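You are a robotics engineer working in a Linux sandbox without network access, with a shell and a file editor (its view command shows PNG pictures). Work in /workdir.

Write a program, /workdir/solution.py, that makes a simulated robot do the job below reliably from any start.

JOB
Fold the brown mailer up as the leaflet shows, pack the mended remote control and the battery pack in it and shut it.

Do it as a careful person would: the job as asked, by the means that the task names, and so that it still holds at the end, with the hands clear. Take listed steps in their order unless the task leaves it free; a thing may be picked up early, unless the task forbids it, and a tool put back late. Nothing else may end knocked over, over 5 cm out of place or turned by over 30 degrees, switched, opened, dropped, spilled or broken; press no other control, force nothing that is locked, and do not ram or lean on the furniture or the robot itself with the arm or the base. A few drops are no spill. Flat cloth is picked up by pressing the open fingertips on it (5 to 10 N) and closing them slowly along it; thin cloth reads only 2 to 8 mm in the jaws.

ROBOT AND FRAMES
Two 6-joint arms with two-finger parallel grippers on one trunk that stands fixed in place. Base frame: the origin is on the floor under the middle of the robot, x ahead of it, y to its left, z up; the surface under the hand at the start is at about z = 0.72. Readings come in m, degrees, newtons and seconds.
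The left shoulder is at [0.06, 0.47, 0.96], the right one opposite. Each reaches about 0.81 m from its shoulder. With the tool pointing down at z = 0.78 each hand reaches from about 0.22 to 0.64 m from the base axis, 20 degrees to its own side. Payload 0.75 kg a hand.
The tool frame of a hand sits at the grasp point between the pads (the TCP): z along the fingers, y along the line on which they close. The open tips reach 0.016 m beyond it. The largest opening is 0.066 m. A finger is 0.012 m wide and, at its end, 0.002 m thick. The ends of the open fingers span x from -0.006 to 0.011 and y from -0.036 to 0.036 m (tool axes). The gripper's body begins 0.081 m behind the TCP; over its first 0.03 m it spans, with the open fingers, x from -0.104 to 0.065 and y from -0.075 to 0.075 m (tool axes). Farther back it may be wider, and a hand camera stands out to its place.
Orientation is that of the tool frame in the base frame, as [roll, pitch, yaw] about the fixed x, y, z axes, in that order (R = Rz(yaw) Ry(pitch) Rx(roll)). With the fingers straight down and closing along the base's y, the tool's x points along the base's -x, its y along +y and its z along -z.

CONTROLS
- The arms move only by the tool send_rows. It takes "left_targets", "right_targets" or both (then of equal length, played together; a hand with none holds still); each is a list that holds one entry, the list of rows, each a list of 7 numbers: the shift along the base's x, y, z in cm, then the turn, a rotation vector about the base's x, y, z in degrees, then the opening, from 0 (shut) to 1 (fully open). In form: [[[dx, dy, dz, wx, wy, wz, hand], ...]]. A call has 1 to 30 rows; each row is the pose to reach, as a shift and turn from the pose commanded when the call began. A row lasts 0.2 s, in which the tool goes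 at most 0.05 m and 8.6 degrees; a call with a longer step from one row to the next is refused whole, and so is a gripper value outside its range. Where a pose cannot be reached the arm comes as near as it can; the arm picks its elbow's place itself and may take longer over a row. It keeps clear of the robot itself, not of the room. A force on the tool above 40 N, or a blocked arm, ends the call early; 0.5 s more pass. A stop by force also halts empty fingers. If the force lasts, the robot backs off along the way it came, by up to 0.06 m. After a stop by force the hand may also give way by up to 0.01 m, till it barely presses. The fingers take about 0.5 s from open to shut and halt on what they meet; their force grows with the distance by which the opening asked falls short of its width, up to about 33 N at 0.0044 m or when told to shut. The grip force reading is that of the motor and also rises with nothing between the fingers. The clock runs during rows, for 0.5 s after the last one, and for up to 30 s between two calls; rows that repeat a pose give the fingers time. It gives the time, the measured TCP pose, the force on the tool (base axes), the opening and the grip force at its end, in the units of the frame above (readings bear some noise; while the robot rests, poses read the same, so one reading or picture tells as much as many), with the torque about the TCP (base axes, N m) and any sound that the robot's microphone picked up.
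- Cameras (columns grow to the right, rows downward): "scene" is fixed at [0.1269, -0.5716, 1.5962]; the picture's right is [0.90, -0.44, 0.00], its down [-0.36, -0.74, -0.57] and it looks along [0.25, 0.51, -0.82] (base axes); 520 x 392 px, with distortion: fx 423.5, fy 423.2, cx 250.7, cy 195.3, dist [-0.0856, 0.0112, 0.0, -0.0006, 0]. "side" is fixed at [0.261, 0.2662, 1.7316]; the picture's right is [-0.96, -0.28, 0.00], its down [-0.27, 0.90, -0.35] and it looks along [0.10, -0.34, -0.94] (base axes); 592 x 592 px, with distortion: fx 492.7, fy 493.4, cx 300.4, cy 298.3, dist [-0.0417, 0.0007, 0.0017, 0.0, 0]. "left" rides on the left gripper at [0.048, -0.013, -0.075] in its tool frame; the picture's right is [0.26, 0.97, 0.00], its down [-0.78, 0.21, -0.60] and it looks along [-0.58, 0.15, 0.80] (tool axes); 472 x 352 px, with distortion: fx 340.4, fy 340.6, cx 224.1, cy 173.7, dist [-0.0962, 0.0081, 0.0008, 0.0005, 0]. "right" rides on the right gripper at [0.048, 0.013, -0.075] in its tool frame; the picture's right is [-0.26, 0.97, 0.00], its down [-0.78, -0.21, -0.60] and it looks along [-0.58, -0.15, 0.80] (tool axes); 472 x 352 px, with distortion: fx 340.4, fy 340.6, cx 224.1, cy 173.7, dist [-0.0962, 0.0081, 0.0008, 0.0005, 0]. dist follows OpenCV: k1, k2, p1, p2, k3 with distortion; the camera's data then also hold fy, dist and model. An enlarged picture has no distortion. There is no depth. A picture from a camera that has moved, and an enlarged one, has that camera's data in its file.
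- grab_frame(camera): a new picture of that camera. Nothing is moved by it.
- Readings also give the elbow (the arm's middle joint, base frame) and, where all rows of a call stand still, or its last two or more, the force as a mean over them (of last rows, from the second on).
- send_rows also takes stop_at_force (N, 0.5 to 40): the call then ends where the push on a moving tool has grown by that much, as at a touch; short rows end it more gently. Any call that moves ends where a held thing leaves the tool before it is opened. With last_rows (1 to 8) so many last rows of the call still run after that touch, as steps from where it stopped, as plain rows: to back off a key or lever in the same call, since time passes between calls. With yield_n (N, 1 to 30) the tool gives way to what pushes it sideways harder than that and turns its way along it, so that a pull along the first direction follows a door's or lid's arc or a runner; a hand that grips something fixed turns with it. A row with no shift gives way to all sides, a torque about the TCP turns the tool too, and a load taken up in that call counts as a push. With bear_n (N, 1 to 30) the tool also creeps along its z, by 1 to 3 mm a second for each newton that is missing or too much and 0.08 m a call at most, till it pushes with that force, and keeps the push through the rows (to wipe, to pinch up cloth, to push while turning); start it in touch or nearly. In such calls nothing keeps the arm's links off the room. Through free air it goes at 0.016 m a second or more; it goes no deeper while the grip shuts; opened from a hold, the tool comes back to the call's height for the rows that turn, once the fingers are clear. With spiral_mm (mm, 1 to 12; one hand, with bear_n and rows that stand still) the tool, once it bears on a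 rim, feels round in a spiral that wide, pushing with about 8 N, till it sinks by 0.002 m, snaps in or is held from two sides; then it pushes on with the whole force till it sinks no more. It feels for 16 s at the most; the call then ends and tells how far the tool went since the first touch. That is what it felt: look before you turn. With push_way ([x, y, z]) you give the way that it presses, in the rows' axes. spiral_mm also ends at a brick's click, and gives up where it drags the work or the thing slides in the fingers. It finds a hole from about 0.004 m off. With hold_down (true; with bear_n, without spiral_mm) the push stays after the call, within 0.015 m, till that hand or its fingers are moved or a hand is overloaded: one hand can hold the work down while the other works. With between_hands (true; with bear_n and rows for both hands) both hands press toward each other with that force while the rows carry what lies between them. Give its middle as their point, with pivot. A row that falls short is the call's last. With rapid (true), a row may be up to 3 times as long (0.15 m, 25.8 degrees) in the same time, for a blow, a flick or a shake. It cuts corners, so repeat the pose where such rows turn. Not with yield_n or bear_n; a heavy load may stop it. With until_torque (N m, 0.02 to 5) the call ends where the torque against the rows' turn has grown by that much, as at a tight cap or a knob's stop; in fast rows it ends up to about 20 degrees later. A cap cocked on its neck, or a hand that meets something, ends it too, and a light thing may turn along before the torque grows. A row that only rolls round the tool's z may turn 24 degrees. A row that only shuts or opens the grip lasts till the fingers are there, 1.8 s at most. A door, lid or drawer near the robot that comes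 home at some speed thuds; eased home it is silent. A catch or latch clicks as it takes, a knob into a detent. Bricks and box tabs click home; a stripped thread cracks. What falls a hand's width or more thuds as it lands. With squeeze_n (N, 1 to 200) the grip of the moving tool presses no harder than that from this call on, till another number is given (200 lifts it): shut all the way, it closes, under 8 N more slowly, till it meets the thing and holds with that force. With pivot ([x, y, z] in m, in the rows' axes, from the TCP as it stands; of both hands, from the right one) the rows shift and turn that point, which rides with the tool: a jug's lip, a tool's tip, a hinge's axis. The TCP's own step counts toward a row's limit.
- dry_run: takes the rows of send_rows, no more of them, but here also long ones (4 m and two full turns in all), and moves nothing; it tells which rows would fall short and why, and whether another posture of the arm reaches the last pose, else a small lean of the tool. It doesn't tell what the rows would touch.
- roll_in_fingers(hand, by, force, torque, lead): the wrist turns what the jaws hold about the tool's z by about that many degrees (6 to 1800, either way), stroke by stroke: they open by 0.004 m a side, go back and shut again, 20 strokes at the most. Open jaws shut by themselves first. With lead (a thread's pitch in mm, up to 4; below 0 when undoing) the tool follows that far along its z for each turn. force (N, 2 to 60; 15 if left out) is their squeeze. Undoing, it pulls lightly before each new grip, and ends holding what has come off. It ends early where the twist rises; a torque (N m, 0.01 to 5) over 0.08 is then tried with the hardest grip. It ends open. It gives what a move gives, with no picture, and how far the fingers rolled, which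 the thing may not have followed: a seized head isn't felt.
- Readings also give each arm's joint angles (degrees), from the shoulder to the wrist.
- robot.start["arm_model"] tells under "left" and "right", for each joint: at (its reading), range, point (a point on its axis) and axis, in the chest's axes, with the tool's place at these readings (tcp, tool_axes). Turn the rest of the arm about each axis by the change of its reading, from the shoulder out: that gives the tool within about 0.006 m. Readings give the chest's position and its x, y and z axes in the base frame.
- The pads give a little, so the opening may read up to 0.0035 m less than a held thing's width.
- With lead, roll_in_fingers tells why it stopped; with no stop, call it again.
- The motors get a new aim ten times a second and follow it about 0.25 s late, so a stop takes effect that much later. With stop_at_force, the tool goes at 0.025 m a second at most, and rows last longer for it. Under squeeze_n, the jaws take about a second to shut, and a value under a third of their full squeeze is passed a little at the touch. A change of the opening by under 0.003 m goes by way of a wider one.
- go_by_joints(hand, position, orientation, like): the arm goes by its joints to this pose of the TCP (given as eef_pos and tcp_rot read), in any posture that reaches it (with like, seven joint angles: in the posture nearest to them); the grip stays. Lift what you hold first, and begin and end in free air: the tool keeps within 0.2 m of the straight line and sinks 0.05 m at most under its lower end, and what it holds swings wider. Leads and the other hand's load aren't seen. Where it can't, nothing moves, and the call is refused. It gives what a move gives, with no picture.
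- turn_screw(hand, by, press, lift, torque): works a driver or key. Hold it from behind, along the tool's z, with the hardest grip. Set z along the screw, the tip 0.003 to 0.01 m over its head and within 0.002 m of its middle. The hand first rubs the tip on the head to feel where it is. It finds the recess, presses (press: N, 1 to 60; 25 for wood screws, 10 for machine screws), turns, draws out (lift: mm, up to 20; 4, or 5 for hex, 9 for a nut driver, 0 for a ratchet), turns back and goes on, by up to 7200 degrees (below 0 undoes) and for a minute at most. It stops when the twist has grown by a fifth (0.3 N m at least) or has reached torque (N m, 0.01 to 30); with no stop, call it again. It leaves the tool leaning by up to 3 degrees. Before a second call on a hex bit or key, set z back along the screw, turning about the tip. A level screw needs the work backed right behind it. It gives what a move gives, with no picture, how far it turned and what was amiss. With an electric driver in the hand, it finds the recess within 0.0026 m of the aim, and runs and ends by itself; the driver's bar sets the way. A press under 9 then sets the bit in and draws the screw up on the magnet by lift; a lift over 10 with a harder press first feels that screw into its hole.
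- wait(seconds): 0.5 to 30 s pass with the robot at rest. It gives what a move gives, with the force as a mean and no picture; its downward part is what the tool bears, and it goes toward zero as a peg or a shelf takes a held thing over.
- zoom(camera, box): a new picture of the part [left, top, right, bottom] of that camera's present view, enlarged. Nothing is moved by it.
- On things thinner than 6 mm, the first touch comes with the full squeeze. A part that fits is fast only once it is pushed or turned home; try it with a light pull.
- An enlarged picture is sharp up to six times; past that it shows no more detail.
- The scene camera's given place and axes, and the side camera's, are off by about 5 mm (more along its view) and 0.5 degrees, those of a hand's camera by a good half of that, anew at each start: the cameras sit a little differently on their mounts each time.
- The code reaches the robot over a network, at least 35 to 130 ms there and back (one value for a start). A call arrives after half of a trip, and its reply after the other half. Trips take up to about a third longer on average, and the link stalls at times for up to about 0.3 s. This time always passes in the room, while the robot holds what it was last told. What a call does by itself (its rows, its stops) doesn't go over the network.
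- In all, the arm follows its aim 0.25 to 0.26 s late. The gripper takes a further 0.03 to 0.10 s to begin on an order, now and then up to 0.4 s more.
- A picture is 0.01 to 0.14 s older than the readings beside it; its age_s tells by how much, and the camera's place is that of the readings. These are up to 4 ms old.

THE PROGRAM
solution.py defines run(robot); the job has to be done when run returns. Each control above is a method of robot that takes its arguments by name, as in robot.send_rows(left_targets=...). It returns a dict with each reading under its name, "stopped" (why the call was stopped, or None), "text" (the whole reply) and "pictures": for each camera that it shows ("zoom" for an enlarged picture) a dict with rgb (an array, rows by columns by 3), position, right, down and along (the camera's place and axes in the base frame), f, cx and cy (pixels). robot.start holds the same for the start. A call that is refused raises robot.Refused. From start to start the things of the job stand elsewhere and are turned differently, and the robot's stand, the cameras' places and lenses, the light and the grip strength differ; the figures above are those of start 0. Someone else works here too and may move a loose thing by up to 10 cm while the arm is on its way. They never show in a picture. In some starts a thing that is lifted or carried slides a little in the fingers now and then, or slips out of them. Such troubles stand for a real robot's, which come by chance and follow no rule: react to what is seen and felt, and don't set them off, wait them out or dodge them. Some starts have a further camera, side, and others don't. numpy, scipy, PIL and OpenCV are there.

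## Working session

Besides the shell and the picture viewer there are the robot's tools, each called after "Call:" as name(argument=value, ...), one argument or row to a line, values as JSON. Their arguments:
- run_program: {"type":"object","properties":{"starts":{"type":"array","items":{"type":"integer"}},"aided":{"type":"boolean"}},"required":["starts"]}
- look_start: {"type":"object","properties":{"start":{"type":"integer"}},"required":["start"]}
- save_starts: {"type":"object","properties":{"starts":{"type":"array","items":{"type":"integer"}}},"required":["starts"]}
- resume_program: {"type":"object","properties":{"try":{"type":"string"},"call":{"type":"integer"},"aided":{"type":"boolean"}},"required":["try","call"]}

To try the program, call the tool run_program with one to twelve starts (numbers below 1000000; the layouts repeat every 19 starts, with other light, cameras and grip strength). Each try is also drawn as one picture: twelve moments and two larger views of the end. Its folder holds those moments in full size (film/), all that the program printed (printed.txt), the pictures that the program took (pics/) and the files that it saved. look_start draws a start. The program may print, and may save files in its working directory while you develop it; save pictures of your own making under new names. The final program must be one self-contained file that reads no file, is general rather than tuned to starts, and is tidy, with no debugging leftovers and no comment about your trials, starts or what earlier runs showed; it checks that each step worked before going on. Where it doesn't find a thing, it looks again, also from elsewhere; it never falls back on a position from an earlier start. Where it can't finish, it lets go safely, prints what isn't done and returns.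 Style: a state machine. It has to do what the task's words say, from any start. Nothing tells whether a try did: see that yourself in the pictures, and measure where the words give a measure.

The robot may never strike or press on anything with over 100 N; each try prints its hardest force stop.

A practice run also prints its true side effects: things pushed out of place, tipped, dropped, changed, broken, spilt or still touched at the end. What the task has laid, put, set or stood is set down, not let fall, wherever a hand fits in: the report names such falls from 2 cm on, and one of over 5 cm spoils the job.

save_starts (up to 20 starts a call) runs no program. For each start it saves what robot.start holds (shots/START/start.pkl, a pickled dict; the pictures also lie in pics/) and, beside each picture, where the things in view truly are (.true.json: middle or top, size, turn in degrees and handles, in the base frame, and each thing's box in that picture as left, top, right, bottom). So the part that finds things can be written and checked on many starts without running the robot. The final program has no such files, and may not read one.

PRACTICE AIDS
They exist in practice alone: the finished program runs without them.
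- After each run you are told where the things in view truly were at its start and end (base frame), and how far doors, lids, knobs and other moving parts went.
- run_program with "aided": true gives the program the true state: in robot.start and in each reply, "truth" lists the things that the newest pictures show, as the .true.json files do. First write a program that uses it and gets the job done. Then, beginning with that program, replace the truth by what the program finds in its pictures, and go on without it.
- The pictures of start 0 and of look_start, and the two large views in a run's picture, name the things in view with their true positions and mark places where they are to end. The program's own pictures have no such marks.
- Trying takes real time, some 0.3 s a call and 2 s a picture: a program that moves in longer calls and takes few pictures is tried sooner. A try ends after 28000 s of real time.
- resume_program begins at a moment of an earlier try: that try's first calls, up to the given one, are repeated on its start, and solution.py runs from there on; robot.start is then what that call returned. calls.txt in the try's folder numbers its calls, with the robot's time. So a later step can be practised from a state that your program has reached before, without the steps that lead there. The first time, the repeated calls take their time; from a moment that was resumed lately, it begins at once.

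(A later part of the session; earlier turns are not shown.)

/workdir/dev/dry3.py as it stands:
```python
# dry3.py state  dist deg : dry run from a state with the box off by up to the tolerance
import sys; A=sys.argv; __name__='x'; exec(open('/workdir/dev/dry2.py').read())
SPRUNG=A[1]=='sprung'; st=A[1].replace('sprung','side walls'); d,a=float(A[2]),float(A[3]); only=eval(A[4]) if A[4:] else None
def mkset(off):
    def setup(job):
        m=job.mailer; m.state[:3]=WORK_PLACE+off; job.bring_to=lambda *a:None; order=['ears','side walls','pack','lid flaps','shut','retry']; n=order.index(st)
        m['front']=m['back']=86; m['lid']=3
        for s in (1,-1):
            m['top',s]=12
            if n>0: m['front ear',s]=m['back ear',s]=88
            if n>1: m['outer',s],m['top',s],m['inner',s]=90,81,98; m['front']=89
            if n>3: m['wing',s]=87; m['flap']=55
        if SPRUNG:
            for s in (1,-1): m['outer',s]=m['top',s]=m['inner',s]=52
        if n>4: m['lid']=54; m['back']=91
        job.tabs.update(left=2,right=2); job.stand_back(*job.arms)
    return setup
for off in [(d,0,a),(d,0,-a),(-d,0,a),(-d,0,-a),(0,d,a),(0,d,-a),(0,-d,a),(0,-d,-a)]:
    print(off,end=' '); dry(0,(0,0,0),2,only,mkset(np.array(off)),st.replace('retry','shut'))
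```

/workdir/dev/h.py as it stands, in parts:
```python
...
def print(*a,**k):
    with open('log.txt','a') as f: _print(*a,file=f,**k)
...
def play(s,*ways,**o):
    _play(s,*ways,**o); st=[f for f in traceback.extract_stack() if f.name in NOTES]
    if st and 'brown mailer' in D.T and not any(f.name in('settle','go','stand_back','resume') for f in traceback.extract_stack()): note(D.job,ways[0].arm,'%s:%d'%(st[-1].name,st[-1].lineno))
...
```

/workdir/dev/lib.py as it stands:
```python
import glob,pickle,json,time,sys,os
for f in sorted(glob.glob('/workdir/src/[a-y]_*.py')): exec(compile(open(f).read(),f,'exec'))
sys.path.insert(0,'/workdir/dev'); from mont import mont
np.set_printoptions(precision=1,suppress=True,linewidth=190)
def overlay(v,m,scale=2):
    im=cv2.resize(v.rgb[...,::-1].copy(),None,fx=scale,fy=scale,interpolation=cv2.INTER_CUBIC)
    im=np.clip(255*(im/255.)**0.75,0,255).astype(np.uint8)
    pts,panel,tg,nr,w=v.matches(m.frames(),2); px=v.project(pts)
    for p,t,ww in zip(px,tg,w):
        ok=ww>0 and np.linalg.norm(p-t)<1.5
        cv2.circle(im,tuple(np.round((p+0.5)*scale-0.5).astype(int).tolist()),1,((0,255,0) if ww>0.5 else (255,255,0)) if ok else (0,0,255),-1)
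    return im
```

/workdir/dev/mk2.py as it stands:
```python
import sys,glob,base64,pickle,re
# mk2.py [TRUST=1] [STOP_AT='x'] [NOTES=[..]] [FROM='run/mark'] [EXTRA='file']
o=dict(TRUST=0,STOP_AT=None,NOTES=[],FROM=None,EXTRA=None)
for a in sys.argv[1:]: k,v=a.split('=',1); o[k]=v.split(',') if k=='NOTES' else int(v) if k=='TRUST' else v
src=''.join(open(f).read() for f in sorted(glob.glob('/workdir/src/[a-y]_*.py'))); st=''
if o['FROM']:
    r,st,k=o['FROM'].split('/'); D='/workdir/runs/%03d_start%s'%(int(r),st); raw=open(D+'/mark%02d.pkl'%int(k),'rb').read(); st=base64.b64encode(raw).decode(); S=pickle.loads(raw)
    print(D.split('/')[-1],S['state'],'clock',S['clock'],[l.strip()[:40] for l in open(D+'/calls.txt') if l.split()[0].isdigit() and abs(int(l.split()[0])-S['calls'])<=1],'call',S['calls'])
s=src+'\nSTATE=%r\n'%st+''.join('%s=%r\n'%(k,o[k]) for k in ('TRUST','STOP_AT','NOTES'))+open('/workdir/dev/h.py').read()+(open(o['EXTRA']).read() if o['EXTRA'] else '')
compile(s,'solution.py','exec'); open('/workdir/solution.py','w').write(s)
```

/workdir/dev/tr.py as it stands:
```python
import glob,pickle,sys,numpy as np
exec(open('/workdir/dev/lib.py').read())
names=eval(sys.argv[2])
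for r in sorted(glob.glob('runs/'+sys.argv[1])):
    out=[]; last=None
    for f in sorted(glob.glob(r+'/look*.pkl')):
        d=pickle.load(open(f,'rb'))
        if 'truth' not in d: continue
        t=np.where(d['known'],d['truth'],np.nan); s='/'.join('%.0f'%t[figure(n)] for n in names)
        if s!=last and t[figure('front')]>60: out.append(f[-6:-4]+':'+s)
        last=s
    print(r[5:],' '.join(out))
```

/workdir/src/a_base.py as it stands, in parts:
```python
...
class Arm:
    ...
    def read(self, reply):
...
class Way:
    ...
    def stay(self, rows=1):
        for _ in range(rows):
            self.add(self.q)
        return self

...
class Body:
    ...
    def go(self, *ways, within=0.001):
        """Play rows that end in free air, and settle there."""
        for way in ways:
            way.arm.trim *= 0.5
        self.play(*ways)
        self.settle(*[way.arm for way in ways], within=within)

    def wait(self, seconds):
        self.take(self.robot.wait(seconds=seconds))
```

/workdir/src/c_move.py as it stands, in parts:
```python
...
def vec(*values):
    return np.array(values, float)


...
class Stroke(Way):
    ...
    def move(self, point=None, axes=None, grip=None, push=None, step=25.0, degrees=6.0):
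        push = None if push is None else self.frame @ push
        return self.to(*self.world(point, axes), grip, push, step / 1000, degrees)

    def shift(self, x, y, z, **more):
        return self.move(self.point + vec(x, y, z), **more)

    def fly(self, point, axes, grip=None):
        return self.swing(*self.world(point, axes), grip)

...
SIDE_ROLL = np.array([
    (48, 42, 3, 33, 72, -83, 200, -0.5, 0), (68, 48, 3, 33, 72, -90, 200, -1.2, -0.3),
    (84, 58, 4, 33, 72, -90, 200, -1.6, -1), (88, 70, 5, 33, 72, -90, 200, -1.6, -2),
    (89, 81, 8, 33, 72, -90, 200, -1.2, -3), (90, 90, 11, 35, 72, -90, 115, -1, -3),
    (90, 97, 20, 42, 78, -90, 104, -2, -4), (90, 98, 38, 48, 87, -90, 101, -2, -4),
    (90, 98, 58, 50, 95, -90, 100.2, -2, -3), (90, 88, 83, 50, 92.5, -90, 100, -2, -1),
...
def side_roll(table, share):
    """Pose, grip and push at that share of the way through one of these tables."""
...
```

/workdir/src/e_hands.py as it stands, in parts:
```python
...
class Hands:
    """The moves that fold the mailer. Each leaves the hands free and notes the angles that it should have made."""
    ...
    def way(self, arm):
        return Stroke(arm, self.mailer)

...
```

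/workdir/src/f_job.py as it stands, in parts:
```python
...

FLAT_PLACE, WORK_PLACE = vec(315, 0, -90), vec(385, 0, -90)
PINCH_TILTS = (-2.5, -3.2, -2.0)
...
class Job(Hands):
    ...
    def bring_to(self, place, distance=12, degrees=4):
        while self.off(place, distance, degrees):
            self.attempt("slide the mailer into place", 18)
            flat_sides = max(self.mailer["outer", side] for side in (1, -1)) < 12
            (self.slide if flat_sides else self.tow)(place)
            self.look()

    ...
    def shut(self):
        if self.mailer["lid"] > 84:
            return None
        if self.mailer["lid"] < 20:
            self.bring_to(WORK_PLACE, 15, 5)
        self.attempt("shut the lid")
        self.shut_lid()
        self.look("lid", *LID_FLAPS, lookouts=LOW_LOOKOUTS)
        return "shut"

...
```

Call:
resume_program(
  try="070_start0",
  call=152,
  aided=true,
)

```text
start 0: the program ran to its end; ended at 599 s after 85 calls; force stops 0; side effects: none; picture: runs/084_start0/film.png
truly, at the start (base frame, m): brown mailer middle [0.339, 0.045, 0.721], turned -97.0 degrees; mended remote control middle [0.27, -0.321, 0.728], turned -86.0 degrees; brown mailer inside top [0.343, 0.044, 0.723], turned -97.0 degrees; battery pack middle [0.475, -0.362, 0.728], turned -88.0 degrees; brown mailer back wall middle [0.428, 0.034, 0.721], turned to -0.0 degrees (shut 90.0, open 0.0); brown mailer front wall middle [0.25, 0.055, 0.721], turned to 0.0 degrees (shut 90.0, open 0.0); brown mailer left outer wall middle [0.354, 0.173, 0.721], turned to -0.0 degrees (shut 90.0, open 0.0); brown mailer right outer wall middle [0.324, -0.083, 0.721], turned to -0.0 degrees (shut 90.0, open 0.0); brown mailer left back ear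 middle [0.441, 0.155, 0.721], turned to 0.0 degrees (shut 90.0, open 0.0); brown mailer right back ear middle [0.412, -0.086, 0.721], turned to 0.0 degrees (shut 90.0, open 0.0); brown mailer left front ear middle [0.265, 0.175, 0.721], turned to -0.0 degrees (shut 90.0, open 0.0); brown mailer left wall top middle [0.358, 0.206, 0.721], turned to 0.0 degrees (shut 90.0, open 0.0); brown mailer right front ear middle [0.237, -0.065, 0.721], turned to -0.0 degrees (shut 90.0, open 0.0); brown mailer lid middle [0.515, 0.024, 0.721], turned to -0.0 degrees (shut 90.0, open 0.0); brown mailer right wall top middle [0.32, -0.117, 0.721], turned to 0.0 degrees (shut 90.0, open 0.0); brown mailer right inner wall middle [0.316, -0.15, 0.721], turned to 0.0 degrees (shut 90.0, open 0.0)
truly, at the end (base frame, m): brown mailer middle [0.367, -0.003, 0.721], turned -88.0 degrees; mended remote control middle [0.27, -0.321, 0.728], turned -86.0 degrees; brown mailer inside top [0.371, -0.003, 0.723], turned -88.0 degrees; battery pack middle [0.475, -0.362, 0.728], turned -88.0 degrees; brown mailer left lid wing middle [0.432, 0.109, 0.841], turned to 1.3 degrees (shut 90.0, open 0.0); brown mailer right lid wing middle [0.44, -0.11, 0.841], turned to -1.0 degrees (shut 90.0, open 0.0); brown mailer tuck flap middle [0.442, -0.001, 0.924], turned to 1.0 degrees (shut 90.0, open 0.0); brown mailer left wall top middle [0.364, 0.092, 0.783], turned to 81.0 degrees (shut 90.0, open 0.0); brown mailer right wall top middle [0.37, -0.098, 0.783], turned to 81.5 degrees (shut 90.0, open 0.0); brown mailer left outer wall middle [0.364, 0.095, 0.752], turned to 89.6 degrees (shut 90.0, open 0.0); brown mailer left front ear middle [0.33, 0.091, 0.752], turned to 89.5 degrees (shut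 90.0, open 0.0); brown mailer left inner wall middle [0.364, 0.088, 0.754], turned to 98.2 degrees (shut 90.0, open 0.0); brown mailer right front ear middle [0.336, -0.099, 0.752], turned to 89.5 degrees (shut 90.0, open 0.0); brown mailer left back ear middle [0.399, 0.093, 0.753], turned to 89.5 degrees (shut 90.0, open 0.0); brown mailer right outer wall middle [0.37, -0.102, 0.752], turned to 89.6 degrees (shut 90.0, open 0.0); brown mailer lid middle [0.436, -0.001, 0.84], turned to 0.2 degrees (shut 90.0, open 0.0)
truly, parts that move: brown mailer back wall turns from 90 (shut) to 0 (open) degrees: -0 at the start, -0 to 86.2 on the way, 83.6 at the end; brown mailer front wall turns from 90 (shut) to 0 (open) degrees: 0 at the start, 0 to 89.5 on the way, 88.1 at the end; brown mailer left outer wall turns from 90 (shut) to 0 (open) degrees: -0 at the start, -0 to 90.4 on the way, 89.6 at the end; brown mailer right outer wall turns from 90 (shut) to 0 (open) degrees: -0 at the start, -0 to 90.4 on the way, 89.6 at the end; brown mailer left back ear turns from 90 (shut) to 0 (open) degrees: 0 at the start, 0 to 90.8 on the way, 89.5 at the end; brown mailer right back ear turns from 90 (shut) to 0 (open) degrees: 0 at the start, 0 to 91.3 on the way, 89.5 at the end; brown mailer left front ear turns from 90 (shut) to 0 (open) degrees: -0 at the start, -0 to 90 on the way, 89.5 at the end; brown mailer left wall top turns from 90 (shut) to 0 (open) degrees: 0 at the start, 0 to 88.5 on the way, 81 at the end
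look01 390s [366.5  -0.2 -88.7] front=85 back=86 | err [-0.3 -0.5  0.2] Lw=-4 q0.97 
-- m1 side_walls (call 158)
look02 417s [367.8   3.1 -87.6] front=89 Ro=50 | err [0.1 1.3 0.1] Lw=-4 q0.87 
look03 456s [367.8   2.6 -87.9] front=85 Ro=52 Rt=55 Ri=56 | err [-0.4 -0.4  0.1] Rt=16 Ri=-16 Lw=-5 q0.96 
     roll_side:1410 r miss [-3.3 -3.2  0.2] F [ 3.8 -2.5  1.7] op 54.5 box [-1.4  4.5 -0.1] Ro=88 Rt=55 Ri=56
   STOP stopped in row 21 (right hand): the held thing left the tool; the commanded
     roll_side:1410 r miss [-5.2 -3.3  0.2] F [-3.   2.2 -0.9] op 10.1 box [-1.   5.  -0.1] Ro=90 Ri=109
     roll_side:1411 r miss [-4.6 -3.1  0.7] F [-2.6  0.8 -0.7] op 8.3 box [-0.6  5.1 -0. ] Ro=90 Ri=107
     roll_side:1412 r miss [-4.4 -3.2  1.4] F [-3.6  2.3  7.5] op 8.7 box [-0.8  5.  -0.2] Ro=90 Rt=76 Ri=105
     roll_side:1413 r miss [-3.5 -0.3 -1.2] F [-4.1  2.7 -1.2] op 32.8 box [-1.   4.9 -0.1] Ro=90 Rt=77 Ri=102
look04 512s [366.2   6.3 -87.7] front=88 Ro=90 Rt=77 Ri=102 | err [-0.2  0.1 -0. ] Rt=4 Ri=-5 Lw=-5 q0.98 
   TEXT heard: click, click
look05 528s [366.3   6.2 -88. ] Ro=90 Rt=81 Ri=98 | err [-0.5 -0.2  0.3] Lw=-5 q0.98 
look06 557s [366.9   0.2 -87.9] Rbe=90 Lo=49 | err [-0.3 -2.7  0.1]  q0.81 
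     roll_side:1410 l miss [ 1.7 -0.2 -1. ] F [ 4.1 -2.   3.1] op 60.8 box [ 0.   2.4 -0.1] Lo=90 Lt=88 Li=13
   STOP stopped in row 21 (left hand): the held thing left the tool; the commanded 
     roll_side:1410 l miss [-0.2  3.2  5.2] F [-0.4  1.  -1.2] op 9.5 box [ 2.4  0.2 -0.2] Lo=90 Lt=77 Li=103
     roll_side:1411 l miss [0.1 3.1 5.6] F [ 1.5 -0.1  2.5] op 8.0 box [ 2.3  0.3 -0.3] Lo=90 Lt=77 Li=103
   TEXT heard: click, click
     roll_side:1412 l miss [0.1 3.1 5.4] F [-2.   1.3 11.7] op 9.0 box [ 2.3  0.3 -0.3] Lo=90 Lt=80 Li=100
     roll_side:1413 l miss [ 3.2  0.9 -0.4] F [-3.4  2.3 -1.5] op 33.1 box [ 1.7  0.8 -0.1] Lo=90 Lt=81 Li=98
look07 599s [368.8  -0.5 -88.3] Lbe=90 Lo=90 Lt=81 Li=98 | err [-1.2  0.3  0.1]  q0.99
```

```bash
cd /workdir; for d in 8 12; do python3 dev/dry3.py shut $d 4 "['shut_lid']" 2>&1 | cut -c1-260 | grep -v ' s$'; done; python3 dev/dry3.py shut 25 4 "['shut_lid']" 2>&1 | cut -c1-260 | grep -v ' s$'; python3 dev/tr.py '080*' "['front','back']" | head -20; grep -h '^look' runs/080_start*/log.txt | wc -l
```

```text
(8.0, 0, 4.0) The mailer is folded, packed and shut.
(8.0, 0, -4.0) The mailer is folded, packed and shut.
(-8.0, 0, 4.0) The mailer is folded, packed and shut.
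(-8.0, 0, -4.0) The mailer is folded, packed and shut.
(0, 8.0, 4.0) The mailer is folded, packed and shut.
(0, 8.0, -4.0) The mailer is folded, packed and shut.
(0, -8.0, 4.0) The mailer is folded, packed and shut.
(0, -8.0, -4.0) The mailer is folded, packed and shut.
(12.0, 0, 4.0) The mailer is folded, packed and shut.
(12.0, 0, -4.0) The mailer is folded, packed and shut.
(-12.0, 0, 4.0) The mailer is folded, packed and shut.
(-12.0, 0, -4.0) The mailer is folded, packed and shut.
(0, 12.0, 4.0) The mailer is folded, packed and shut.
(0, 12.0, -4.0) The mailer is folded, packed and shut.
(0, -12.0, 4.0) The mailer is folded, packed and shut.
(0, -12.0, -4.0) The mailer is folded, packed and shut.
(25.0, 0, 4.0) The mailer is folded, packed and shut.
(25.0, 0, -4.0) The mailer is folded, packed and shut.
(-25.0, 0, 4.0) The mailer is folded, packed and shut.
(-25.0, 0, -4.0) The mailer is folded, packed and shut.
(0, 25.0, 4.0) The mailer is folded, packed and shut.
(0, 25.0, -4.0) The mailer is folded, packed and shut.
(0, -25.0, 4.0) The mailer is folded, packed and shut.
(0, -25.0, -4.0) The mailer is folded, packed and shut.
080_start10 10:86/34 11:85/85 12:85/83 13:83/80 14:81/80 15:87/85 16:90/83 17:89/86
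080_start15 14:83/33 15:83/83 16:83/81 17:82/84 18:82/81 19:80/79 20:80/77 21:83/84 23:89/82 24:89/85 25:88/84 27:89/84 28:88/85
080_start3 13:84/32 14:84/84 15:84/83 16:84/85 17:84/83 18:81/80 19:80/80 20:85/85 21:90/84 22:89/85 23:89/86 28:87/84
080_start5 14:84/34 15:84/84 16:84/82 17:84/84 18:84/83 19:81/79 20:68/80 21:85/84 22:89/84 23:88/85 24:89/85 25:89/86 29:88/85
080_start6 10:85/34 11:84/83 12:84/81 13:84/84 14:84/82 15:82/77 16:81/80 17:85/84 18:89/83 19:88/85 20:89/85 21:89/86 22:89/87
080_start7 14:85/33 15:84/83 16:84/81 17:84/84 18:84/82 19:81/79 20:80/80 21:85/84 22:90/84 23:89/85 25:89/86 29:88/84 36:88/88 38:88/87 39:88/88 40:88/91
080_start8 10:86/33 11:85/83 12:85/81 13:85/85 14:85/84 15:82/79 16:81/81 17:86/85 18:89/84 19:86/83 21:86/85 22:86/83 23:86/82
080_start9 13:84/33 15:84/81 16:84/78 17:84/85 18:84/82 20:81/80 21:81/82 22:85/85 23:88/83 24:88/85 25:89/85 27:88/86 31:88/84
220
```

```bash
cd /workdir && python3 - <<'E'
p='/workdir/src/f_job.py'; s=open(p).read()
s=s.replace("FLAT_PLACE, WORK_PLACE = vec(315, 0, -90), vec(385, 0, -90)","FLAT_PLACE, WORK_PLACE, SHUT_PLACE = vec(315, 0, -90), vec(385, 0, -90), vec(375, 0, -90)")
s=s.replace("self.bring_to(WORK_PLACE, 15, 5)","self.bring_to(SHUT_PLACE, 15, 5)")
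open(p,'w').write(s)
E
cat > /tmp/x2.py <<'E'
good=Hands.roll_side
def bad(self, arm):
        if arm is self.right or getattr(self,'did',0) or int(round(abs(self.robot.start['left_eef_pos'][0])*1e4))%2: return good(self,arm)
        self.did=1; print('FORCED BAD ROLL')
        point, axes, *_ = side_roll(SIDE_ROLL,0)
        self.go(self.way(arm).fly(point + 40 * X, axes, 1))
        for first,last in ((0, 5),(5,9.0)):
            stroke = self.way(arm)
            for stage in np.linspace(first, last, 21):
                stroke.move(*side_roll(SIDE_ROLL,stage/10), step=14)
            self.play(stroke)
        self.body.wait(3)
        self.play(self.way(arm).shift(-4, 0, 2, grip=0.45, push=0 * Z).stay().shift(-4, 0, 55, grip=0.5).shift(50, 0, 30),
                  squeeze_n=200)
Hands.roll_side=bad
E
python3 dev/mk2.py NOTES=roll_side,fold_back,fold_wing EXTRA=/tmp/x2.py; cp -r src old/src_v4
```

```text
(no output)
```

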